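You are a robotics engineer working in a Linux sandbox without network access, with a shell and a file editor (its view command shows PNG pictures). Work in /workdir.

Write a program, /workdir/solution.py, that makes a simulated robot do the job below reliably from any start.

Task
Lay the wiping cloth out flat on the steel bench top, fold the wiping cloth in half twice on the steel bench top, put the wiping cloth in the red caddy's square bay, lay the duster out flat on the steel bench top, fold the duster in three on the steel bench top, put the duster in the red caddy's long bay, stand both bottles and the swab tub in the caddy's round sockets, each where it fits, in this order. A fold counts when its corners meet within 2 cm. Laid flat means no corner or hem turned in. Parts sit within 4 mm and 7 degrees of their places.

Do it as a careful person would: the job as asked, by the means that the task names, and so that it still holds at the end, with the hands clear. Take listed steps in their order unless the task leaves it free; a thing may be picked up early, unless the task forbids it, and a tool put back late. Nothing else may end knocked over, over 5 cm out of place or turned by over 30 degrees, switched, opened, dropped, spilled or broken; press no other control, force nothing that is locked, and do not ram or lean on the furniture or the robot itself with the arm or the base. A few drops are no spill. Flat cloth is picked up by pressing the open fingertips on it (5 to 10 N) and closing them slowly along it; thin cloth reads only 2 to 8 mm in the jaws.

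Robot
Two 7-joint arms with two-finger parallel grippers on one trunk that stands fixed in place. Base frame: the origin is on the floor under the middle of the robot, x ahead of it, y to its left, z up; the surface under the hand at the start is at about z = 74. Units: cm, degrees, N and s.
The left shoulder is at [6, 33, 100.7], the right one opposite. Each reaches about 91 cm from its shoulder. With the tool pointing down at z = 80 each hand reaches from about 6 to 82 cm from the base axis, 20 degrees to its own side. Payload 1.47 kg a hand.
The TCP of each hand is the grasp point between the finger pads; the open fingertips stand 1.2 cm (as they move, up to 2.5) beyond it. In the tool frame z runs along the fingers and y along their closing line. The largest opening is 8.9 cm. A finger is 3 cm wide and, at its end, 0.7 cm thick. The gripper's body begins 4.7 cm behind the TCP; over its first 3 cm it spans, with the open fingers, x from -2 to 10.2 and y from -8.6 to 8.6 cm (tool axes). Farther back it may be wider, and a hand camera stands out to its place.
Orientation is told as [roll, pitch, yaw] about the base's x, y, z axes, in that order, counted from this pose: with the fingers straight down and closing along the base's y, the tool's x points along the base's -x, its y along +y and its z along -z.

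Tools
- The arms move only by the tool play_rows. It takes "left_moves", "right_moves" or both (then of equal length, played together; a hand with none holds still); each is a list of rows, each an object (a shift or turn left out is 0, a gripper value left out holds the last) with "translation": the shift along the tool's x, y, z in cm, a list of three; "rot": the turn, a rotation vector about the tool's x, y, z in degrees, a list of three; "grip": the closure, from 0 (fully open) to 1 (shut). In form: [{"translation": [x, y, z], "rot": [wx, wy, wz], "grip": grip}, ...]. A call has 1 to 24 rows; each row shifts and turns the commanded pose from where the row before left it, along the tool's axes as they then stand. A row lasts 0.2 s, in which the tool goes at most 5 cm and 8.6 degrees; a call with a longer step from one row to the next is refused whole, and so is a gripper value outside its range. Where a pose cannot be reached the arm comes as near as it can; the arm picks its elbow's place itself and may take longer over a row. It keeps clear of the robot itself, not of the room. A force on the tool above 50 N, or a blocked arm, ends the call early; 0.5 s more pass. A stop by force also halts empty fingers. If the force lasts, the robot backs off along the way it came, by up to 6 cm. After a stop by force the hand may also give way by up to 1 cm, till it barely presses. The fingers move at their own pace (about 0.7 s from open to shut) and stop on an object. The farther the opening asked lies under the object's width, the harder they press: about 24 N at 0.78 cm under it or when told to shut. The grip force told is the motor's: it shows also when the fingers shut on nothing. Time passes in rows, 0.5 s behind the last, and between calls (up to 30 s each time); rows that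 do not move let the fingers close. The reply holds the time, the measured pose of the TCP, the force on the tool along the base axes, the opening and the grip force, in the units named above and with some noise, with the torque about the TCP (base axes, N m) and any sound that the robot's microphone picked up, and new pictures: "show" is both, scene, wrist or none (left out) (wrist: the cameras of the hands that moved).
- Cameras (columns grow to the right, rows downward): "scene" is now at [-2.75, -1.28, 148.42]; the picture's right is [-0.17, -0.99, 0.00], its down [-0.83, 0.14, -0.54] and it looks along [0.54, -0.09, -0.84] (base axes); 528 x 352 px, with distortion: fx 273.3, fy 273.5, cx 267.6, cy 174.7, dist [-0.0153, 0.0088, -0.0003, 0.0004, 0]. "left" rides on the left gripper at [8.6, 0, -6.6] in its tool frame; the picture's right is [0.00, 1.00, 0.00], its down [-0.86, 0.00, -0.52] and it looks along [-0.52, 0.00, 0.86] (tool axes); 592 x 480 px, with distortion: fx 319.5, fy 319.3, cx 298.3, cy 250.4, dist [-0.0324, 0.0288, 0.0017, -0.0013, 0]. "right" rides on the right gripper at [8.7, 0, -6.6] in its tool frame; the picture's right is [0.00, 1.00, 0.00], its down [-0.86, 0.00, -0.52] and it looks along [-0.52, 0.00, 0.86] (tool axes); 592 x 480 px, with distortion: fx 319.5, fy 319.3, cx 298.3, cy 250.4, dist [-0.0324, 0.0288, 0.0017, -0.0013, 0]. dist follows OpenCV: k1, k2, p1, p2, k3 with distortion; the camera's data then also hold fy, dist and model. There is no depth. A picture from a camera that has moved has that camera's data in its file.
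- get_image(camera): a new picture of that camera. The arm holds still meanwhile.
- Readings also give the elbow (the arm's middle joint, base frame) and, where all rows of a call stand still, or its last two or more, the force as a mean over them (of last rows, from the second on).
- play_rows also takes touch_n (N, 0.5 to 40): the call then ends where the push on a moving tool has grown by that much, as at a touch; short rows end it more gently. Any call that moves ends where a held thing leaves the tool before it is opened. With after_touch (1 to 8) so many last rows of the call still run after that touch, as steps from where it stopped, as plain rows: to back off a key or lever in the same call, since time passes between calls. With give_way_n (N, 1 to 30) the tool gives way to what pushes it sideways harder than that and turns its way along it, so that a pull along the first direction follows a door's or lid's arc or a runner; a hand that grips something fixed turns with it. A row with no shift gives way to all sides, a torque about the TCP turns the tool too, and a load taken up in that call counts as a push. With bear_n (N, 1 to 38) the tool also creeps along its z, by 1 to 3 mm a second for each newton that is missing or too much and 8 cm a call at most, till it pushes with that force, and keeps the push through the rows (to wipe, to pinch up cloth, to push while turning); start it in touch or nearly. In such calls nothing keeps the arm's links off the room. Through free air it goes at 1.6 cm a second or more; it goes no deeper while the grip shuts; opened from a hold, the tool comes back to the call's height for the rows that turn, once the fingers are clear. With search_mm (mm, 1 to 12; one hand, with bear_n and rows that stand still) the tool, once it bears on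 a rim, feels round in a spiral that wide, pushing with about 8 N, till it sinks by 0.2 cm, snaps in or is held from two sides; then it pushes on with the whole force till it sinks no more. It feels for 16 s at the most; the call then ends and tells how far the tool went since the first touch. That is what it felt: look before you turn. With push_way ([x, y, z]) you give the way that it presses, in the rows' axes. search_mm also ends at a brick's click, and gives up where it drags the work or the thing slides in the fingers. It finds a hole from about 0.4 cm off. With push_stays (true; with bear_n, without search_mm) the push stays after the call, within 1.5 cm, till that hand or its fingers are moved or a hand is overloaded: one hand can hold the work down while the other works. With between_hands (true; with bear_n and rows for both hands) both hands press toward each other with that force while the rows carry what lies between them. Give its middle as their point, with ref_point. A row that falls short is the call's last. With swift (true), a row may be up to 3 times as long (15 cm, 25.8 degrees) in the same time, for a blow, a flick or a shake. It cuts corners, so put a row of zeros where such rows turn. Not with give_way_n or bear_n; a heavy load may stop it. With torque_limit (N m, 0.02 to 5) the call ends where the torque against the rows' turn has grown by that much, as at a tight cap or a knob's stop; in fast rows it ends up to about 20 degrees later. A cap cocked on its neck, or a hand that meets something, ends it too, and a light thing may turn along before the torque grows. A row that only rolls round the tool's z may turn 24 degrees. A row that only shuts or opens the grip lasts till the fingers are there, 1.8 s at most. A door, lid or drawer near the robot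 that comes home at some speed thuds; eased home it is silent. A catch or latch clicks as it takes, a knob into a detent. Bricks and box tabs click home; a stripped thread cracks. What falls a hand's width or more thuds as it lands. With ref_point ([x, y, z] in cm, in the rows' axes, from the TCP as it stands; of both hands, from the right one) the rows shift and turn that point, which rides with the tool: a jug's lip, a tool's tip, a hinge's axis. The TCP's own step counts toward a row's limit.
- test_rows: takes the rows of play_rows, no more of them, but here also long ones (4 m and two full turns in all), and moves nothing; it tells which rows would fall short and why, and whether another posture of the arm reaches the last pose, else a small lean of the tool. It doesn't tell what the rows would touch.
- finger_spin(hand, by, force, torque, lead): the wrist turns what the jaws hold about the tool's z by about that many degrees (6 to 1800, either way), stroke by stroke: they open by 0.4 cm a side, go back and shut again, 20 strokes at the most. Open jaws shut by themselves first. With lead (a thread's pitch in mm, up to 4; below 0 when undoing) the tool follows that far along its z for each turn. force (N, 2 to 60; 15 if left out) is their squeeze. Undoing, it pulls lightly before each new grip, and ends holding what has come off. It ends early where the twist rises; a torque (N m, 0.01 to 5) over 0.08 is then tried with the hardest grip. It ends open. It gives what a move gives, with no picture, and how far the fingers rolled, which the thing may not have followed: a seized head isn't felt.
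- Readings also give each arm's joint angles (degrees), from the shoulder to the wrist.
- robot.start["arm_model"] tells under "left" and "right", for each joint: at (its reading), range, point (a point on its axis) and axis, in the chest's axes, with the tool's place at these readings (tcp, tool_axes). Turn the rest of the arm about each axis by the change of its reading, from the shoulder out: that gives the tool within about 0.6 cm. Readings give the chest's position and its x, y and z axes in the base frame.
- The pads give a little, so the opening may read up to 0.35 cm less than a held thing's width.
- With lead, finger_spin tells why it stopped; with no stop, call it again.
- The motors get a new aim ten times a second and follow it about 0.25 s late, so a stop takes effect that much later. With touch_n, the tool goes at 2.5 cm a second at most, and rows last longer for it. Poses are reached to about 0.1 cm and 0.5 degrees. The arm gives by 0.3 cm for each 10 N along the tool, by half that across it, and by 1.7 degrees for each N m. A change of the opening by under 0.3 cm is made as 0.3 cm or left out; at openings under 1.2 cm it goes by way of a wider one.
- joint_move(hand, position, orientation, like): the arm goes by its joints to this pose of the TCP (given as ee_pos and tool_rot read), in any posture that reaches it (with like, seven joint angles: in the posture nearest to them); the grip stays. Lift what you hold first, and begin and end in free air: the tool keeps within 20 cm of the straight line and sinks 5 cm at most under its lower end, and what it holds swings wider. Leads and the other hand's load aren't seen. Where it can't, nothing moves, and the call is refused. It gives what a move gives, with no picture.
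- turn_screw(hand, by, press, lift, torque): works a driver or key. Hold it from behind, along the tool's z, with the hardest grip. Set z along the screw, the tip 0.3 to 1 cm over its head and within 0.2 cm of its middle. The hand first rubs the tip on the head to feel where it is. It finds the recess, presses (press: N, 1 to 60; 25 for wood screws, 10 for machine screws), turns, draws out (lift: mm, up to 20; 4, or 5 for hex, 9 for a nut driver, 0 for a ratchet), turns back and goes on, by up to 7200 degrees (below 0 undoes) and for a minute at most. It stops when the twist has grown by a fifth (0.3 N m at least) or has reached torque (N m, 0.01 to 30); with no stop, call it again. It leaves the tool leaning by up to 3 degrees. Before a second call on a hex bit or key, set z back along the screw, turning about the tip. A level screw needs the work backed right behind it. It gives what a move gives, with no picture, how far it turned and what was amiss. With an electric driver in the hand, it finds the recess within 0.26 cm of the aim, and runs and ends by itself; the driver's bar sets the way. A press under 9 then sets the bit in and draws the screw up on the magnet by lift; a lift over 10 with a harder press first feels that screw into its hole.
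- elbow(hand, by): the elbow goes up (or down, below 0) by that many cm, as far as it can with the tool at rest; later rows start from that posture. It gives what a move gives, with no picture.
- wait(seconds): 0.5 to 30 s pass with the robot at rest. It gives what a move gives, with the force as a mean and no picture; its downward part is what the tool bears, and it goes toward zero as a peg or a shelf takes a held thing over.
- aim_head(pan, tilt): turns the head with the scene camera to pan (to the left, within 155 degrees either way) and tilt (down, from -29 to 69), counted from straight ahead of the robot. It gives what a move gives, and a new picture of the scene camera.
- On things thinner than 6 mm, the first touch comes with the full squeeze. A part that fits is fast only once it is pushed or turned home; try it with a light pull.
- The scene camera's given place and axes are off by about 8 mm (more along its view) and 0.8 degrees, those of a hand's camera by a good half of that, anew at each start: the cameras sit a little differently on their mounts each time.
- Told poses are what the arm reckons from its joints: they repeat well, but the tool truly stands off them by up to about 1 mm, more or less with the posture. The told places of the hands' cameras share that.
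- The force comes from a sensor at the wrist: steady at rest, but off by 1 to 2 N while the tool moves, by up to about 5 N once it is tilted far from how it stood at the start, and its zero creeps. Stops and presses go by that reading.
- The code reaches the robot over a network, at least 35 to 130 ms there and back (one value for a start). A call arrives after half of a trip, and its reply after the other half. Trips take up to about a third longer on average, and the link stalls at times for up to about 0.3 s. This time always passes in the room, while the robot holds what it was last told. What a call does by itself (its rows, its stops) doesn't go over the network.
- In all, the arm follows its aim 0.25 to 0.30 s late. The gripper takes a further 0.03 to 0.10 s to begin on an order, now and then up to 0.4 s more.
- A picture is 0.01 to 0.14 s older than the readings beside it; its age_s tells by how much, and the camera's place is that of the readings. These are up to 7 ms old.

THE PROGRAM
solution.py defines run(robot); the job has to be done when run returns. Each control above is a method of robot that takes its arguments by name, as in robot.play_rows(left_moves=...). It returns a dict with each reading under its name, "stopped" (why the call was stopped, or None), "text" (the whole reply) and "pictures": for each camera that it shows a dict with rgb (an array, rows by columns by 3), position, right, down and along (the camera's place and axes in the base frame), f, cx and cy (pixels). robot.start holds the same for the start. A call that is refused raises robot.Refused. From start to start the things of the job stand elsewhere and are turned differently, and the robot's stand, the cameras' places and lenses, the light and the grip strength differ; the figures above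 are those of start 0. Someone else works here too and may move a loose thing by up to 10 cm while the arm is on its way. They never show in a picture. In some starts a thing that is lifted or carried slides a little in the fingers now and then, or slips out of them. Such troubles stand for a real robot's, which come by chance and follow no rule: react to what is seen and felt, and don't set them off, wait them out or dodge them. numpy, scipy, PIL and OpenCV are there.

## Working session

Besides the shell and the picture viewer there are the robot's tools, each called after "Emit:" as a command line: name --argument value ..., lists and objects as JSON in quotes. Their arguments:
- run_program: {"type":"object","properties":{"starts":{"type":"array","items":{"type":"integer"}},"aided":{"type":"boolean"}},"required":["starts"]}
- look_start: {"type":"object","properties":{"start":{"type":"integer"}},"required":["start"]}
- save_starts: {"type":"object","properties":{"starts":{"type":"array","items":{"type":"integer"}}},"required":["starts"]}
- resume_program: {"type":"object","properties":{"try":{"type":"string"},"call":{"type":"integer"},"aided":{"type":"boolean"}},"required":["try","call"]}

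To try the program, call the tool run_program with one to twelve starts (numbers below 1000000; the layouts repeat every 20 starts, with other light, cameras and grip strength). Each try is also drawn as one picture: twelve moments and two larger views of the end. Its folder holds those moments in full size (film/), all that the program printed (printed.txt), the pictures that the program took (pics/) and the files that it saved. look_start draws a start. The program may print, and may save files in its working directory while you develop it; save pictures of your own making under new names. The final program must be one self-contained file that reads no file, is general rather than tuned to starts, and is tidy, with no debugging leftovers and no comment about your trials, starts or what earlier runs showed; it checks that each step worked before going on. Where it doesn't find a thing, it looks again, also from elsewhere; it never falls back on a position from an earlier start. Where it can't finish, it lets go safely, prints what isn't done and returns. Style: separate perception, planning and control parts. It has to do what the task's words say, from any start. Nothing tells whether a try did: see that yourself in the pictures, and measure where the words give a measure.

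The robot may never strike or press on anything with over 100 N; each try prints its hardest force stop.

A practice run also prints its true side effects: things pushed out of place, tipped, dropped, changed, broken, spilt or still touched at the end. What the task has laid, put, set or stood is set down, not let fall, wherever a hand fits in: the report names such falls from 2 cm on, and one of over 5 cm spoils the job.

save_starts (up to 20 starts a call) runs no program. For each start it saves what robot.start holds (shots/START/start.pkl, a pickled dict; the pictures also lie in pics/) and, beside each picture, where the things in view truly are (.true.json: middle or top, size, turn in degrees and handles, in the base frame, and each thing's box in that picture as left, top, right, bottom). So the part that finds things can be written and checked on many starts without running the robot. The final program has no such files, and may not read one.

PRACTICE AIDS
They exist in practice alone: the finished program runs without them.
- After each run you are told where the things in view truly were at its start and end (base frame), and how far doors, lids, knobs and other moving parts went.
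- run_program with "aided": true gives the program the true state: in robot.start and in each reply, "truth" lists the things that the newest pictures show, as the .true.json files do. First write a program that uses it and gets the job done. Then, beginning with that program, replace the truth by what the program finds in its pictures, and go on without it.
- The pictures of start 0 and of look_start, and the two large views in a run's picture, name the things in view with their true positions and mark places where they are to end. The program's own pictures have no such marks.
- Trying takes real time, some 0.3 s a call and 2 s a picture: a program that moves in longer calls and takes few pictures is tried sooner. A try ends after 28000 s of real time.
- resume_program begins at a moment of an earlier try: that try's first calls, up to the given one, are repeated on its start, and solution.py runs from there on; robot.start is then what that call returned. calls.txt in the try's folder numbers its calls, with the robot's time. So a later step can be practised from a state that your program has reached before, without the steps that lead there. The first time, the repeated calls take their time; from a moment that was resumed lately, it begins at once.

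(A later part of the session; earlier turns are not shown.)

```bash
cd /workdir; cat src/j_cloth.py src/l_job.py
```

```text
class ClothWork:
    """Flattens, folds and stows one cloth."""

    def __init__(self, arms, place, cloth):
        self.arms, self.place, self.cloth = arms, place, cloth
        self.whereabouts = self.doubted = None
        self.released, self.misses, self.peeled = [], 0, False

    def put_away(self):
        """Lay the cloth flat, fold it and put it in its bay; begin anew where a fold doesn't hold."""
        for _ in range(5):
            with contextlib.suppress(Setback):
                return self.stow(self.fold(*self.lay_flat()))
        raise Trouble(f"the {self.cloth.name} doesn't stay folded")

    def fold(self, patch, quad):
        raise NotImplementedError

    def see(self, height=50.0):
        """The whole cloth, seen from above."""
        arms, place = self.arms, self.place
        for attempt in range(6):
            if self.whereabouts is None:
                patch = find_patch(arms.look("scene"), self.cloth.colour, place.bench, 1.0)
                self.whereabouts = (place.centre, place.caddy.middle)[attempt % 2] if patch is None else patch.middle
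            hand, other = HANDS if self.whereabouts[1] > place.centre[1] - 20 else HANDS[::-1]
            yaw = (270, 180, 180, 120)[2 * (hand == "right") + attempt // 2 % 2]
            arms.travel({hand: view_pose(hand, self.whereabouts, yaw, height), other: place.rest(other)})
            patch = find_patch(arms.look(hand), self.cloth.colour, place.bench, 0.2 if hand == "left" else 0.9)
            self.whereabouts = None if patch is None else patch.box()[0]
            if patch is not None and patch.whole:
                return patch
            height = min(height + 5, 55)
        raise Trouble(f"the {self.cloth.name} is not in view")

    def see_from_right(self, patch):
        """The cloth as the right hand sees it from the other side, where a raised corner can't pass for a flat one."""
        arms = self.arms
        arms.travel({"left": self.place.rest("left"), "right": view_pose("right", patch.middle, 90, 50.0)})
        other = find_patch(arms.look("right"), self.cloth.colour, self.place.bench)
        return other if other is not None and other.whole else patch

    def approach(self, grips, patch):
        """Bring the hands over their grips. Tells whether the cloth still lies as it was seen."""
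        waiting = {hand: self.place.rest(hand) for hand in HANDS if hand not in grips}
        self.arms.travel({**waiting, **{hand: pose.raised_to(TABLE + 9) for hand, pose in grips.items()}})
        hand = next(iter(grips))
        seen_twice = self.doubted is not None and apart(self.doubted, patch.middle) < 0.8
        unmoved = seen_twice or lies_as_seen(patch, self.arms.look(hand), self.cloth.colour, grips[hand].xy)
        self.doubted = None if unmoved else patch.middle
        return unmoved

    def carry(self, waypoints, **options):
        """Move with the cloth. Where that fails or a hand loses it, lay it down and give the step up."""
        hands = list(waypoints[0])
        stopped = "the cloth slipped" if not self.arms.hold_cloth(hands) else self.arms.follow(waypoints, **options)
        if stopped or not self.arms.hold_cloth(hands):
            self.put_down(hands)
            raise Setback(f"the {self.cloth.name} had to be put down: {stopped or 'it slipped'}")

    def put_down(self, hands):
        """Lay whatever these hands still hold on the free bench top."""
        arms, centre = self.arms, self.place.centre
        holding = [hand for hand in hands if arms.hold_cloth([hand])]
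        self.whereabouts, self.released = None, []
        if len(holding) == 1 and arms.pose(holding[0]).tip[2] > TABLE + 6:
            hand = holding[0]
            other = HANDS[hand == "left"]
            arms.follow([{other: aside(other, arms.pose(other)).but(gap=WIDEST)}])
            way, yaw = toward(90 if hand == "left" else -90), arms.pose(hand).yaw
            path = drawing_path(centre + 11 * way, way, self.cloth.side, 2.0)
            arms.follow([{hand: Pose(point, yaw)} for point in [at(arms.pose(hand).xy, path[0][2])] + path], step=3)
        elif holding:
            arms.follow([carried(arms.poses(holding), at(centre, arms.pose(holding[0]).tip[2])),
                         carried(arms.poses(holding), at(centre + [8, 0], TABLE + 1.0))] if len(holding) == 2 else
                        [{holding[0]: arms.pose(holding[0]).moved(up=-0.1)}], step=3)
        if holding:
            arms.let_go(holding, 5.0)

    def move_aside(self):
        """Slide the cloth off the free part of the bench top."""
        bench, centre = self.place.bench, self.place.centre
        for _ in range(5):
            patch = self.see(42.0)
            if np.hypot(*(patch.outline - centre).T).min() > 26:
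                return
            self.slide_to(patch, np.array([bench.near + 36, bench.left - 14]))
        raise Trouble(f"the {self.cloth.name} can't be moved out of the way")

    def slide_to(self, patch, spot):
        """Push the cloth to a spot by the part of it that goes first."""
        shift = spot - patch.middle
        shift *= min(1.0, 28 / apart(shift, 0))
        inner = patch.inner_places(2.5)
        lead = inner[np.argmax((inner - patch.middle) @ unit(shift) - 0.5 * np.abs((inner - patch.middle) @ across(unit(shift))))]
        if self.push(patch, lead, shift, 4.0):
            self.whereabouts = patch.middle + shift

    def push(self, patch, spot, shift, force):
        """Press on a spot of the cloth and push it along. Tells whether that was done."""
        for hand in HANDS:
            grips = easiest_grips({hand: [pose for pose in pinch_poses(hand, spot, shift, 1.5)
                                          if in_reach(hand, pose.moved(shift, up=3))]})
            if grips:
                if not self.approach(grips, patch):
                    return False
                self.arms.slide(hand, grips[hand], shift, force)
                return True
        raise Trouble(f"the {self.cloth.name} is out of reach")

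    def lay_flat(self):
        """Spread and smooth the cloth until it lies flat. Returns its patch and quad."""
        cloth, stroked, stale, widest, last = self.cloth, [], 0, 0.0, 10.0
        for attempt in range(36):
            patch, rounds = self.see(), len(stroked) // 2
            tolerance = 0.62 + 0.08 * rounds + 0.02 * attempt
            if unevenness(patch, cloth) < tolerance:
                other = self.see_from_right(patch)
                if unevenness(other, cloth) >= tolerance:
                    patch = other
                elif apart(patch.middle, self.place.centre) < 12:
                    return patch, fit_quad(patch)
            off, quad = unevenness(patch, cloth), fit_quad(patch)
            stale = 0 if patch.area > 1.08 * widest else stale + 1
            widest = max(widest, patch.area)
            gaining = rounds < 2 or (rounds < 6 and off < max(last - 0.25, 1.3))
            smoothing = tolerance <= off < 6 and gaining and plan_smoothing(patch, quad, cloth, stroked)
            doubled = 0.38 < patch.area / cloth.side ** 2 < 0.56 and not self.peeled and peeling_stroke(patch)
            last, self.peeled = off, bool(doubled)
            if self.place.caddy.gap(patch.outline).min() < 0.5:
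                self.fetch(patch)
            elif smoothing:
                stroked += self.smooth(patch, *smoothing)
                continue
            elif doubled:
                self.push(patch, *doubled, 2.5)
            elif stale > 3 and patch.area < 0.6 * cloth.side ** 2:
                self.shake_loose(patch, attempt)
                stale, widest = 0, 0.0
            else:
                with contextlib.suppress(Setback):
                    self.open_further(patch, quad, flip=bool(stroked))
            stroked = []
        raise Trouble(f"the {cloth.name} doesn't lie flat")

    def smooth(self, patch, strokes, poses):
        """Stroke two corners outward. Returns the corners that were stroked."""
        if not self.approach(poses, patch):
            return []
        self.arms.smooth(poses, {hand: stroke.way for hand, stroke in strokes.items()},
                         {hand: stroke.gap for hand, stroke in strokes.items()}, 7.0, pull=0.6)
        return [stroke.corner for stroke in strokes.values()]

    def open_further(self, patch, quad, flip):
        centre, pairs = self.place.centre, ranked_pairs(patch, quad, self.cloth, self.released)
        astray = apart(patch.middle, centre) > 10
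        for worth, a, b in pairs:
            if worth < (0.7 if astray else 0.0) * pairs[0][0] or astray and patch.area < 0.28 * self.cloth.side ** 2:
                break
            plan = plan_spread(patch, a, b, centre, TIP_NIPS[self.misses % len(TIP_NIPS)], flip)
            if plan:
                return self.spread(plan) if self.approach(plan.grips, patch) else None
        return self.slide_to(patch, centre) if astray else self.shake_loose(patch, 0)

    def spread(self, plan):
        """Pinch two tips, let the cloth hang between them and draw it out over the bench."""
        arms, centre, side = self.arms, self.place.centre, self.cloth.side
        if not arms.pinch(plan.grips, plan.nip.force, slack=0.8,
                          shifts={hand: inward * plan.nip.shift for hand, inward in plan.inward.items()}):
            arms.unpinch_tips(plan.outward(arms.poses()))
            self.misses += 1
            return
        self.misses, self.whereabouts = 0, centre
        held, line = arms.poses(), toward(LAY_HEADING + 90)
        swing = wrap(heading(line) - heading(held["left"].xy - held["right"].xy))
        span = np.clip(apart(held["left"].xy, held["right"].xy) - 0.8, 10.5, side - 3)
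        yaws = {hand: pose.yaw + swing for hand, pose in held.items()}
        self.carry([{hand: pose.moved(up=14) for hand, pose in held.items()},
                    carried(held, at(centre, TABLE + 19), swing / 2),
                    side_by_side(at(centre, TABLE + 20), line, span, yaws)], step=2.6)
        span = arms.tauten(side - 4.2)
        for share in (1.0, 0.6, 0.3, 0.0):
            yaws = {hand: pose.yaw + swing + share * (plan.turns[hand] - swing) for hand, pose in held.items()}
            if hands_room(side_by_side(at(centre, TABLE), line, span, yaws)) > 1.5:
                break
        hang = side - 1.5
        path = [side_by_side(point, line, span, yaws)
                for point in drawing_path(centre + plan.way * (hang / 2 - 1.5), plan.way, hang, 6.5)]
        self.carry([side_by_side(at(centre, TABLE + hang), line, span, yaws), *path[:1] * 4], step=3)
        self.carry(path[1:], step=2.2)
        self.released = [pose.xy for pose in arms.poses().values()]
        if plan.flip:
            arms.sweep_free(HANDS, 4.5 * plan.way)
        else:
            arms.unpinch_tips(plan.outward(arms.poses()))

    def shake_loose(self, patch, choice):
        """Lift the top layer alone near a tip, so that folds fall out, and lay the cloth down again."""
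        tips = find_tips(patch)
        for tip in tips[choice % max(len(tips), 1):] + tips:
            grips = easiest_grips({"left": pinch_poses("left", tip.place + 4.0 * tip.inward, tip.inward, 4.0)})
            if grips:
                if self.approach(grips, patch):
                    if self.arms.pinch(grips, 7.0, TABLE + 0.5):
                        self.arms.rise(["left"], 28.0)
                    self.put_down(["left"])
                return
        self.slide_to(patch, self.place.centre + [1, 0])

    def fetch(self, patch):
        """Take the cloth out of or off the caddy and lay it on the free bench top."""
        arms, caddy = self.arms, self.place.caddy
        grips = easiest_grips({"right": pinch_poses("right", spot_between_walls(patch, caddy), toward(caddy.turn), 4.5)})
        if grips is None:
            raise Trouble(f"the {self.cloth.name} is out of reach")
        arms.travel({"left": self.place.rest("left"), "right": grips["right"].raised_to(RIM + 4)})
        if arms.pinch(grips, 9.0, arms.feel_down("right", TABLE + 0.3)) and arms.opening("right") < 2.5:
            arms.rise(["right"], self.cloth.side + 3)
            self.put_down(["right"])
        else:
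            arms.let_go(["right"], 5.0)

    def take_by_line(self, patch, quad, share, way, layers):
        """Pinch a ridge along a fold line.

        Returns the line's middle, the way across it, the cloth's length that way and the width of the pinch."""
        arms = self.arms
        for nip in RIDGE_NIPS[layers]:
            first, second, way, length = fold_line(quad, share, way)
            grips = line_grips(first, second, nip)
            if grips is None:
                raise Setback(f"the fold line of the {self.cloth.name} is out of reach")
            if self.approach(grips, patch):
                arms.pinch(grips, nip.force, TABLE + 0.25 * layers)
                least = {"left": 0.35, "right": 0.27} if layers == 2 else dict.fromkeys(HANDS, 0.09)
                most = 0.8 if layers == 1 and nip is RIDGE_NIPS[1][0] else 2.0
                if all(least[hand] < arms.opening(hand) < most for hand in HANDS):
                    return (first + second) / 2, way, length, nip.gap
                arms.unpinch(HANDS, nip.gap + 1.0, nip.force)
            patch = self.see()
            quad = fit_quad(patch)
            if quad is None:
                break
        raise Setback(f"the {self.cloth.name} can't be taken along its fold line")

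    def see_folded(self, length, width):
        """The cloth and its quad, if it lies folded to this size."""
        patch = self.see(44.0)
        quad = fit_quad(patch)
        if fold_error(quad, length, width) > FOLD_TOLERANCE:
            raise Setback(f"the corners of the {self.cloth.name} don't meet")
        return patch, quad

    def stow(self, patch):
        """Put the folded cloth in its bay."""
        place, bay = self.place, self.cloth.bay
        for _ in range(5):
            if place.caddy_has_moved():
                place.look_at_caddy()
            if place.caddy.gap(patch.outline).min() > 0.5:
                with contextlib.suppress(Setback):
                    self.lay_in_bay(patch)
            elif place.caddy.beyond(bay, patch.outline).max() < 2.5:
                self.nudge_into_bay(patch)
            else:
                break
            patch = self.see_folded(*self.cloth.folded)[0]
            if self.is_in_bay(patch):
                return
        raise Setback(f"the {self.cloth.name} doesn't lie in the {bay.name}")

    def is_in_bay(self, patch):
        return self.place.caddy.beyond(self.cloth.bay, patch.outline).max() < 0.4

    def lay_in_bay(self, patch):
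        """Take the folded cloth by its near edge, let it hang and lay it into its bay."""
        arms, place, nip = self.arms, self.place, self.cloth.lip
        grips, out, hang = plan_stow(fit_quad(patch), self.cloth, place.caddy)
        if not self.approach(grips, patch):
            return
        if not arms.pinch(grips, nip.force, TABLE + 0.7, dict.fromkeys(grips, -nip.shift * out)):
            return arms.let_go(list(grips), 3.0)
        held, way = arms.poses(grips), toward(place.caddy.turn + 180)
        middle, swing = np.mean([pose.xy for pose in held.values()], axis=0), wrap(heading(way) - heading(out))
        path = path_into_bay(place.caddy, self.cloth, hang)
        self.carry([carried(held, at(middle - 0.3 * hang * out, TABLE + 0.6 * hang)),
                    carried(held, at(middle - 0.7 * hang * out, path[0][2]))], step=1.5)
        self.carry([carried(held, path[0], swing)], step=2.0, turn=4)
        self.whereabouts = place.caddy.place(self.cloth.bay.middle)
        if place.caddy_has_moved():
            path, self.whereabouts = drawing_path(place.centre + way * hang / 2, way, hang, 4.0, TABLE + 0.3), place.centre
        self.carry([carried(held, point, swing) for point in path[:1] * 4 + path[1:]], step=1.2)
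        arms.let_go(list(grips), 3.0)

    def nudge_into_bay(self, patch):
        """Push a cloth that rests on a wall of its bay toward the bay's middle."""
        caddy, middle = self.place.caddy, patch.box()[0]
        shift = caddy.place(self.cloth.bay.middle) - middle
        grips = easiest_grips({"right": pinch_poses("right", middle + unit(shift), toward(caddy.turn), 1.5)})
        if grips and self.approach(grips, patch):
            self.arms.slide("right", grips["right"], shift, top=CADDY_FLOOR + 1.0)


class WipingClothWork(ClothWork):

    def fold(self, patch, quad):
        side = self.cloth.side
        self.halve(patch, quad, toward(LAY_HEADING - 90), 1)
        self.halve(*self.see_folded(side, side / 2), toward(LAY_HEADING + 180), 2)
        return self.see_folded(*self.cloth.folded)[0]

    def halve(self, patch, quad, way, layers):
        """Lift the cloth along its middle, so that the halves hang together, and lay them down."""
        middle, now, length, gap = self.take_by_line(patch, quad, 0.5, way, layers)
        swing = wrap(heading(way) - heading(now))
        swing, way = (swing, way) if abs(swing) > 12 else (0.0, now)
        held, hang = self.arms.poses(), (length - gap) / 2
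        start = self.place.centre - way * (hang / 2 + 5 - gap / 4)
        path = [(0, hang + 2.5)] * 6 + [(0.7, hang + 1.2), (2.5, hang - 0.5), (hang + 3, 1.2 + 0.3 * layers),
                                        (hang + 5, 0.5 + 0.3 * layers)]
        self.carry([carried(held, at(middle, TABLE + hang + 2.5))], step=1.6)
        self.carry([carried(held, at(start, TABLE + hang + 2.5), swing)], step=1.5, turn=3)
        self.carry([carried(held, at(start + way * along, TABLE + z), swing) for along, z in path], step=1.2)
        self.arms.let_go(HANDS, 3.5)
        self.whereabouts = self.place.centre


class DusterWork(ClothWork):

    def fold(self, patch, quad):
        """Lift the cloth along a third and carry that ridge over to the far hem."""
        middle, way, length, gap = self.take_by_line(patch, quad, 1 / 3, toward(LAY_HEADING - 90), 1)
        held, flap = self.arms.poses(), length / 3 - gap / 2
        hinge = middle + way * flap
        path = [(flap * math.cos(angle), (flap + 0.6) * math.sin(angle) + 0.9)
                for angle in np.radians([150, 120, 100, 90, 90, 90, 75, 60, 45, 30, 15, 0])]
        self.carry([carried(held, at(hinge + way * along, TABLE + z)) for along, z in path], step=1.1)
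        self.arms.let_go(HANDS, 3.5)
        self.whereabouts = middle + way * length / 2
        return self.see_folded(*self.cloth.folded)[0]


def attempt(arms, action, times=3):
    """Do a step; after a trouble, empty the hands and go at it again."""
    for left in reversed(range(times)):
        try:
            return action()
        except Trouble:
            if not left:
                raise
            arms.empty_hands()


def run(robot):
    arms = Arms(robot)
    place = Workplace(arms)
    containers = ContainerWork(arms, place)
    wiping_cloth, duster = WipingClothWork(arms, place, WIPING_CLOTH), DusterWork(arms, place, DUSTER)
    steps = [("find the bench and the caddy", place.survey),
             ("stand the bottles and the tub out of the way", containers.clear_the_way),
             ("slide the duster out of the way", duster.move_aside),
             ("flatten, fold and stow the wiping cloth", wiping_cloth.put_away),
             ("flatten, fold and stow the duster", duster.put_away)]
    steps += [(f"stand the {container.name} in its socket", functools.partial(containers.seat, container))
              for container in CONTAINERS]
    try:
        while steps:
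            attempt(arms, steps[0][1])
            del steps[0]
    except (Trouble, OutOfTime) as trouble:
        print(f"Stopped: {trouble}. Not done: {'; '.join(name for name, _ in steps)}.")
    arms.deadline = math.inf
    with contextlib.suppress(Trouble):
        arms.empty_hands()
        if place.centre is not None:
            arms.travel({hand: place.rest(hand) for hand in HANDS})
```

```bash
cd /workdir; cat src/g_clothplan.py src/f_plan.py
```

```text
@dataclass(frozen=True)
class Nip:
    """A way to pinch cloth: how far inside of its outline, how wide, how hard, how far the hand goes inward
    as it shuts, and by how much it leans so that the outer finger is the lower one."""
    inset: float
    gap: float
    force: float
    shift: float = 0.0
    tilt: float = 0.0


@dataclass(frozen=True)
class Cloth:
    """A square cloth, its size when folded, where the edge then faces by which it is carried, and the nip for that."""
    name: str
    colour: str
    side: float
    folded: tuple
    edge: float
    lip: Nip
    bay: Bay


LAY_HEADING = 20.0
WIPING_CLOTH = Cloth("wiping cloth", "blue", 29.7, (14.85, 14.85), LAY_HEADING + 270, Nip(1.6, 5.4, 10.0, 2.7, 4.0), SQUARE_BAY)
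DUSTER = Cloth("duster", "yellow", 26.9, (26.9, 9.0), LAY_HEADING + 180, Nip(1.6, 5.4, 10.0, 2.7, 4.0), LONG_BAY)
TIP_NIPS = (Nip(1.4, 4.0, 8.0, 0.7), Nip(1.8, 5.0, 10.0, 0.7), Nip(2.2, 5.6, 13.0, 0.7))
RIDGE_NIPS = {1: (Nip(2.5, 4.5, 8.0), Nip(3.2, 4.5, 10.0), Nip(2.8, 5.2, 12.0)),
              2: (Nip(2.5, 4.6, 14.0), Nip(2.5, 4.6, 18.0), Nip(2.2, 5.0, 22.0), Nip(2.8, 4.6, 22.0))}
FOLD_TOLERANCE = 2.2


def work_centre(bench, caddy):
    """A free place on the bench top where the hands reach all corners of a cloth."""
    y = max(caddy.corners()[:, 1].max() + 25, 3.0)
    near_corner = np.array([0.0, y]) + 19.6 * toward(LAY_HEADING + 135) - SHOULDERS["left"][:2]
    clear_of_shoulder = math.sqrt(max((NEAREST + 0.5) ** 2 - near_corner[1] ** 2, 0)) - near_corner[0]
    return np.array([max(bench.near + 22, 44.0, clear_of_shoulder), y])


def unevenness(patch, cloth):
    """By how many cm a cloth is off lying flat; large where it isn't open."""
    quad = fit_quad(patch)
    if quad is None or patch.area < 0.74 * cloth.side ** 2:
        return 10.0
    return max(quad.dents.max(), 0.7 * (cloth.side - quad.sides.min()), quad.waviness, 0.4 * quad.skew)


def fold_error(quad, length, width):
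    """By how many cm a folded cloth is off a rectangle of the size that it should have."""
    if quad is None:
        return 10.0
    sides = np.roll(quad.sides, int(quad.sides[0] + quad.sides[2] < quad.sides[1] + quad.sides[3]))
    over = sides - [length, width, length, width]
    return max(1.2 * over.max(), -0.8 * over.min(), 0.8 * quad.dents.max(), 1.2 * quad.waviness, 0.7 * quad.skew)


def pinch_poses(hand, spot, direction, gap):
    """The poses in reach that pinch at a spot along a direction with both fingertips level."""
    yaw = closing_yaw(hand, spot, direction)
    poses = [Pose(at(spot, TABLE), yaw + half, lean * toward(yaw), gap)
             for half in (0, -180, 180) for lean in (0, 6, -6, 12, -12, 20, -20)]
    return [pose for pose in poses if wrist_strain(hand, pose) < 155 and in_reach(hand, pose.moved(up=9))]


def easiest_grips(choices, later=lambda hand, pose: pose):
    """One pose a hand from its choices, or None. `later` tells how the hand will stand at the end."""
    def effort(hand, pose):
        strain = wrist_strain(hand, later(hand, pose))
        return max(strain, wrist_strain(hand, pose)) + 8 * apart(pose.lean, 0) + 1000 * (strain > 163)

    options = [dict(zip(choices, poses)) for poses in itertools.product(*choices.values())]
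    for effort_sum, k in sorted((sum(effort(*item) for item in poses.items()), k) for k, poses in enumerate(options)):
        if effort_sum < 1000 and (len(choices) == 1 or hands_room(options[k]) > 1.6):
            return options[k]
    return None


def by_side(first, second, place=lambda thing: thing):
    """Two things, each for the hand on its side."""
    return dict(zip(HANDS, sorted((first, second), key=lambda thing: -place(thing)[1])))


@dataclass
class Spread:
    """Two grips with the ways from them into the cloth, the hands' turns in the air and the way they then draw.

    With `flip` the cloth comes to lie on its other face, so that what was tucked under shows on top."""
    nip: Nip
    inward: dict
    grips: dict
    turns: dict
    way: np.ndarray
    flip: bool

    def outward(self, poses):
        """The ways in which the pinched tips point when the hands stand like this."""
        return {hand: toward(heading(-self.inward[hand]) + pose.yaw - self.grips[hand].yaw) for hand, pose in poses.items()}


def rim_between(patch, a, b):
    steps = abs(a.index - b.index)
    return min(steps, len(patch.outline) - steps) * OUTLINE_STEP


def spread_choices(patch, quad, cloth):
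    """Pairs of tips with how much they promise to open the cloth."""
    if quad is not None and patch.area > 0.72 * cloth.side ** 2:
        tips = quad_tips(patch, quad)
        return [(a.quality * b.quality * math.exp(-abs(cloth.side - side) / 3), a, b)
                for a, b, side in zip(tips, tips[1:] + tips[:1], quad.sides)]
    choices = []
    for a, b in itertools.combinations(find_tips(patch), 2):
        span = apart(a.place, b.place) / cloth.side
        hem = abs(rim_between(patch, a, b) / cloth.side - 1) < 0.25
        fit = 0.5 if span > 1.04 else (1.0 if hem else 0.7) * min(1.0, 0.35 + span)
        choices.append(((0.1 + a.quality) * (0.1 + b.quality) * fit, a, b))
    return choices


def ranked_pairs(patch, quad, cloth, released):
    """Pairs of tips, best first. Taking the cloth again where it was just released gains little."""
    def worth(promise, a, b):
        again = sum(any(apart(tip.place, place) < 6 for place in released) for tip in (a, b))
        squarely = abs(unit(a.place - b.place) @ toward(LAY_HEADING + 90))
        return promise * (0.75 + 0.25 * squarely) * (1.0, 0.9, 0.15)[again]

    return sorted(((worth(*choice), *choice[1:]) for choice in spread_choices(patch, quad, cloth)),
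                  key=lambda choice: -choice[0])


def plan_spread(patch, a, b, centre, nip, flip):
    """How to spread a cloth by these two tips, or None where the hands can't take both."""
    tips = by_side(a, b, lambda tip: tip.place)
    spots = {hand: tip.place + nip.inset * tip.inward for hand, tip in tips.items()}
    line = unit(spots["left"] - spots["right"])
    if apart(*spots.values()) < 11.5 or line[1] < 0.2:
        return None
    ahead = toward(LAY_HEADING) * np.sign((patch.middle - a.place) @ across(line) + 1e-6)
    swing = LAY_HEADING + 90 - heading(line)
    out = {"left": toward(LAY_HEADING + 90), "right": toward(LAY_HEADING - 90)}
    turns = {hand: swing + wrap(heading(out[hand] * (-0.4 if flip else 1) + ahead) - heading(-tip.inward) - swing)
             for hand, tip in tips.items()}
    grips = easiest_grips({hand: pinch_poses(hand, spots[hand], tip.inward, nip.gap) for hand, tip in tips.items()},
                          lambda hand, pose: Pose(at(centre + 12 * out[hand], TABLE), pose.yaw + turns[hand]))
    inward = {hand: tip.inward for hand, tip in tips.items()}
    return Spread(nip, inward, grips, turns, -ahead if flip else ahead, flip) if grips else None


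@dataclass
class Stroke:
    """Where a smoothing stroke for a corner begins, which way it goes and how far the hand opens for it."""
    corner: np.ndarray
    start: np.ndarray
    way: np.ndarray
    gap: float
    need: float


def corner_strokes(patch, quad, cloth):
    """A stroke for each corner: out along the diagonal, or across a hem that is turned in there."""
    short = np.maximum(cloth.side - quad.sides, 0)
    along = [unit(quad.corners[(k + 1) % 4] - quad.corners[k]) for k in range(4)]

    def turned_in(k):
        band = [quad.corners[k] + s * along[k] + depth * across(along[k])
                for s in np.arange(2, quad.sides[k] - 2) for depth in np.arange(0.9, 5.0, 0.2)]
        return (short[k - 1] + short[(k + 1) % 4]) * (0.03 + patch.roughness(band))

    hem = max(range(4), key=turned_in)
    widths = {hem: (short[hem - 1], along[hem]), (hem + 1) % 4: (short[(hem + 1) % 4], -along[hem])}
    strokes = []
    for k, (corner, dent) in enumerate(zip(quad.corners, quad.dents)):
        width, inward = widths.get(k, (0.0, None))
        if width > 1.7:
            way = unit(-across(along[hem]) - 0.25 * inward)
            strokes.append(Stroke(corner, corner + 2.0 * inward - max(width + 2.7, 6.0) * way, way, 8.6, width ** 2))
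        else:
            way, inset = unit(corner - quad.middle), float(np.clip(2 * dent + 2.2, 6.0, 9.0))
            need = dent ** 2 + 0.25 * min(max(short[k], short[k - 1]), 1.7) ** 2
            strokes.append(Stroke(corner, corner - inset * way, way, min(inset + 1.0, 8.6), need))
    return strokes


def plan_smoothing(patch, quad, cloth, stroked):
    """Strokes and poses for the two neighbouring corners that need it most, or None.

    Corners that have been stroked before count for less."""
    def need(stroke):
        return stroke.need / (1 + sum(apart(stroke.corner, place) < 6 for place in stroked)) ** 2

    strokes = corner_strokes(patch, quad, cloth)
    for pair in sorted(zip(strokes, strokes[1:] + strokes[:1]), key=lambda pair: -sum(map(need, pair))):
        pair = by_side(*pair, lambda stroke: stroke.start)
        poses = easiest_grips({hand: pinch_poses(hand, stroke.start, stroke.way, 1.0) for hand, stroke in pair.items()})
        if poses:
            return pair, poses
    return None


def drawing_path(end, way, hang, drag, floor=TABLE):
    """Points along which cloth that hangs `hang` below the fingertips is laid down and drawn `drag` further."""
    start = end - way * (hang + drag)
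    touch = min(1.5 + drag / 2, 5.0)
    return [at(start, floor + hang + 2.5), at(start + way * touch, floor + hang - 0.5),
            at(end - way * 2.0, floor + 1.6), at(end, floor + 0.8)]


def fold_line(quad, share, way):
    """The line across a quad at a share of its sides that run nearest to `way`.

    Returns its two ends, the way that those sides truly run, and their length."""
    options = []
    for k in range(4):
        a, b, c, d = np.roll(quad.corners, k, 0)
        options.append((a + share * (d - a), b + share * (c - b), unit(d - a + c - b), (apart(a, d) + apart(b, c)) / 2))
    return max(options, key=lambda option: option[2] @ way)


def line_grips(first, second, nip):
    """Two grips on a fold line that close across it, or None."""
    line = unit(second - first)
    spots = by_side(first + nip.inset * line, second - nip.inset * line)
    return easiest_grips({hand: pinch_poses(hand, spot, across(line), nip.gap) for hand, spot in spots.items()})


def carried(held, middle, swing=0.0):
    """Hands moved as one, so that the point between their tips is at `middle`, and turned about it."""
    centre = np.mean([pose.tip for pose in held.values()], axis=0)
    turn = Rotation.from_euler("z", swing, degrees=True).as_matrix()
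    return {hand: Pose(middle + turn @ (pose.tip - centre), pose.yaw + swing, turn[:2, :2] @ pose.lean)
            for hand, pose in held.items()}


def plan_stow(quad, cloth, caddy):
    """The right hand's grip on an edge of a folded cloth, the way out over that edge, and the length that will hang."""
    nip, target = cloth.lip, caddy.place(cloth.bay.middle)
    first, second, out, length = fold_line(quad, 1.0, toward(cloth.edge))
    swing = wrap(caddy.turn + 180 - heading(out))
    poses = [pose.but(lean=pose.lean - nip.tilt * out)
             for pose in pinch_poses("right", (first + second) / 2 - nip.inset * out, out, nip.gap)]
    grips = easiest_grips({"right": poses}, lambda hand, pose: Pose(at(target, TABLE), pose.yaw + swing))
    if grips is None:
        raise Setback(f"the folded {cloth.name} is out of reach")
    return grips, out, length - nip.inset - nip.gap / 2


def path_into_bay(caddy, cloth, hang):
    """Points along which a hanging cloth first touches the far wall of its bay and is then drawn in over it."""
    middle, way = caddy.place(cloth.bay.middle), toward(caddy.turn + 180)
    start, end = middle - way * (cloth.bay.half[0] + 1.2), middle + way * (hang - cloth.folded[0] / 2 + 0.3)
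    return [at(start - 1.5 * way, RIM + hang + 3.0), at(start, RIM + hang - 0.3),
            at(end - 2.5 * way, CADDY_FLOOR + 2.0), at(end, CADDY_FLOOR + 1.0)]


def peeling_stroke(patch):
    """For a cloth that lies folded corner to corner: a place on the upper corner and a shift that bares the lower one."""
    size, corners = cv2.minEnclosingTriangle(patch.outline.astype(np.float32)[:, None])
    apex, a, b = max((np.roll(corners[:, 0], k, 0) for k in range(3)), key=lambda three: apart(three[1], three[2]))
    if patch.area < 0.8 * size:
        return None
    inward = unit((a + b) / 2 - apex)
    tip = patch.outline[np.argmin(patch.outline @ inward)]
    return tip + 3.0 * inward, 9.0 * inward


def spot_between_walls(patch, caddy):
    """A place on a cloth that lies in or on the caddy, with none of its walls under it."""
    places = patch.inner_places(2.0)[::7]
    room = np.max([caddy.gap(places)] + [-caddy.beyond(bay, places).max(1) for bay in (SQUARE_BAY, LONG_BAY)], axis=0)
    return places[np.argmax(np.minimum(room, 4.5) + 0.1 * patch.grid.read(patch.inside, places))]


# ================================================================ planning

SHOULDERS = {"left": np.array([6.0, 33.0, 100.7]), "right": np.array([6.0, -33.0, 100.7])}
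UPPER_ARM, FOREARM, WRIST_BEHIND, WRIST_ASIDE = 29.8, 35.1, 24.7, 7.6
NEAREST = 22.5
FINGERTIP = 2.45
WIDEST = 8.9
TRAVEL_HEIGHT = TABLE + 16.0


@dataclass
class Pose:
    """A hand: the point between its shut fingertips, its turn about the vertical, the way its fingers
    swing out of the vertical (a level vector in degrees), and its opening (None keeps it)."""
    tip: np.ndarray
    yaw: float
    lean: np.ndarray = field(default_factory=lambda: np.zeros(2))
    gap: float = None

    @property
    def axes(self):
        tilt = Rotation.from_rotvec([self.lean[1], -self.lean[0], 0], degrees=True)
        return (tilt * Rotation.from_euler("z", self.yaw, degrees=True)).as_matrix() @ np.diag([-1.0, 1.0, -1.0])

    @property
    def tcp(self):
        return self.tip - FINGERTIP * self.axes[:, 2]

    @property
    def xy(self):
        return self.tip[:2]

    def but(self, **changes):
        return replace(self, **changes)

    def moved(self, shift=(0.0, 0.0), up=0.0):
        return self.but(tip=self.tip + at(shift, up))

    def raised_to(self, z):
        return self.but(tip=at(self.tip, z))

    def blend(self, other, share):
        return Pose(self.tip + share * (other.tip - self.tip), self.yaw + share * (other.yaw - self.yaw),
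                    self.lean + share * (other.lean - self.lean), other.gap)


def fingers_short(gap):
    """How far the fingertips draw back as the hand opens."""
    return FINGERTIP - float(np.interp(gap, [0, 2.2, 4.0, 6.2, 8.9], [2.44, 2.53, 2.44, 2.08, 1.25]))


def wrist_of(hand, pose):
    along = pose.axes[:, 2]
    behind = pose.tcp - WRIST_BEHIND * along
    back = SHOULDERS[hand] - behind
    return behind + WRIST_ASIDE * unit(back - (back @ along) * along)


def too_near(hand, pose):
    return apart((pose.tcp - WRIST_BEHIND * pose.axes[:, 2])[:2], SHOULDERS[hand][:2]) < NEAREST


def in_reach(hand, pose):
    return apart(wrist_of(hand, pose), SHOULDERS[hand]) < UPPER_ARM + FOREARM - 1.5 and not too_near(hand, pose)


def within_reach(hand, pose):
    """The pose, leaning from or toward the shoulder as much as it takes to reach it."""
    way = unit(pose.xy - SHOULDERS[hand][:2]) * (-1 if too_near(hand, pose) else 1)
    for lean in range(0, 50, 2):
        leaning = pose.but(lean=pose.lean + lean * way)
        if in_reach(hand, leaning):
            break
    return leaning


def middle_yaw(hand, place):
    """The yaw in the middle of the wrist's range."""
    return 180 + heading(np.asarray(place)[:2] - SHOULDERS[hand][:2])


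def wrist_strain(hand, pose):
    return abs(pose.yaw - middle_yaw(hand, pose.tip))


def upright_posture(hand, pose):
    """Rough joint angles for a pose, with the elbow above the line from the shoulder to the hand."""
    side = 1 if hand == "left" else -1
    to_wrist = wrist_of(hand, pose) - SHOULDERS[hand]
    span = min(apart(to_wrist, 0), UPPER_ARM + FOREARM)
    rise = math.degrees(math.asin(to_wrist[2] / apart(to_wrist, 0)))
    at_shoulder = math.degrees(math.acos((UPPER_ARM ** 2 + span ** 2 - FOREARM ** 2) / (2 * UPPER_ARM * span)))
    at_elbow = math.degrees(math.acos((UPPER_ARM ** 2 + FOREARM ** 2 - span ** 2) / (2 * UPPER_ARM * FOREARM)))
    pitch, bend = 80 - rise - at_shoulder, 198 - at_elbow
    lean = pose.lean @ unit(to_wrist[:2])
    return [-side * heading(to_wrist), pitch, 0.0, bend, 0.0, 180 - pitch - bend - lean,
            side * (pose.yaw - middle_yaw(hand, pose.tip))]


def closing_yaw(hand, place, direction):
    """The easiest yaw at which the fingers close along a direction."""
    return wrap(heading(direction) - 90, middle_yaw(hand, place), 180)


def bulk(hand, pose):
    """Spheres (x, y, z, radius) that hold a hand, its camera and its forearm."""
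    half = (WIDEST if pose.gap is None else pose.gap) / 2
    own = np.array([[0, half, 1, 1.6], [0, -half, 1, 1.6], [0, half, -2, 1.8], [0, -half, -2, 1.8],
                    [0, half + 1.6, -6, 2.4], [0, -half - 1.6, -6, 2.4], [8.6, 0, -7.8, 3.2], [6, 0, -11, 3.0],
                    [0, 0, -12, 5.4], [0, 0, -16, 5.4], [0, 0, -20, 5.4], [0, 0, -25, 5.4]], float)
    own[:, :3] = pose.tcp + own[:, :3] @ pose.axes.T
    wrist = wrist_of(hand, pose)
    span = min(apart(wrist, SHOULDERS[hand]), UPPER_ARM + FOREARM)
    back = unit(SHOULDERS[hand] - wrist)
    along = (FOREARM ** 2 + span ** 2 - UPPER_ARM ** 2) / (2 * span)
    elbow = wrist + along * back + math.sqrt(max(FOREARM ** 2 - along ** 2, 0)) * unit([0, 0, 1] - back[2] * back)
    return np.vstack([own, [[*(wrist + share * (elbow - wrist)), 6.0] for share in (0, 0.2, 0.4, 0.6, 0.8)]])


def room_between(first, second):
    """The smallest gap between two sets of spheres."""
    return float((np.linalg.norm(first[:, None, :3] - second[:, :3], axis=2) - first[:, 3:] - second[:, 3]).min())


def hands_room(poses):
    return room_between(*(bulk(hand, poses[hand]) for hand in HANDS))


def view_pose(hand, place, yaw, height):
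    """A pose from which the hand's camera, `height` above the bench, has a place in the middle of its free view."""
    pose = Pose(at(place, TABLE + height - 9.0), yaw, gap=WIDEST)
    return within_reach(hand, pose.moved(-toward(yaw) * (0.33 * height - 8.6)))


def aside(hand, pose):
    """A place on the hand's own side where it can turn freely."""
    return Pose(np.array([38.0, 38.0 if hand == "left" else -20.0, max(pose.tip[2], TRAVEL_HEIGHT + 5)]), pose.yaw)


def side_by_side(middle, line, span, yaws):
    """Both hands on a line that runs from the right one to the left one; close hands lean apart."""
    lean = float(np.interp(span, [10, 20], [14, 0]))
    return {hand: Pose(middle + at(way * line * span / 2, 0), yaws[hand], -way * lean * line)
            for hand, way in zip(HANDS, (1, -1))}
```

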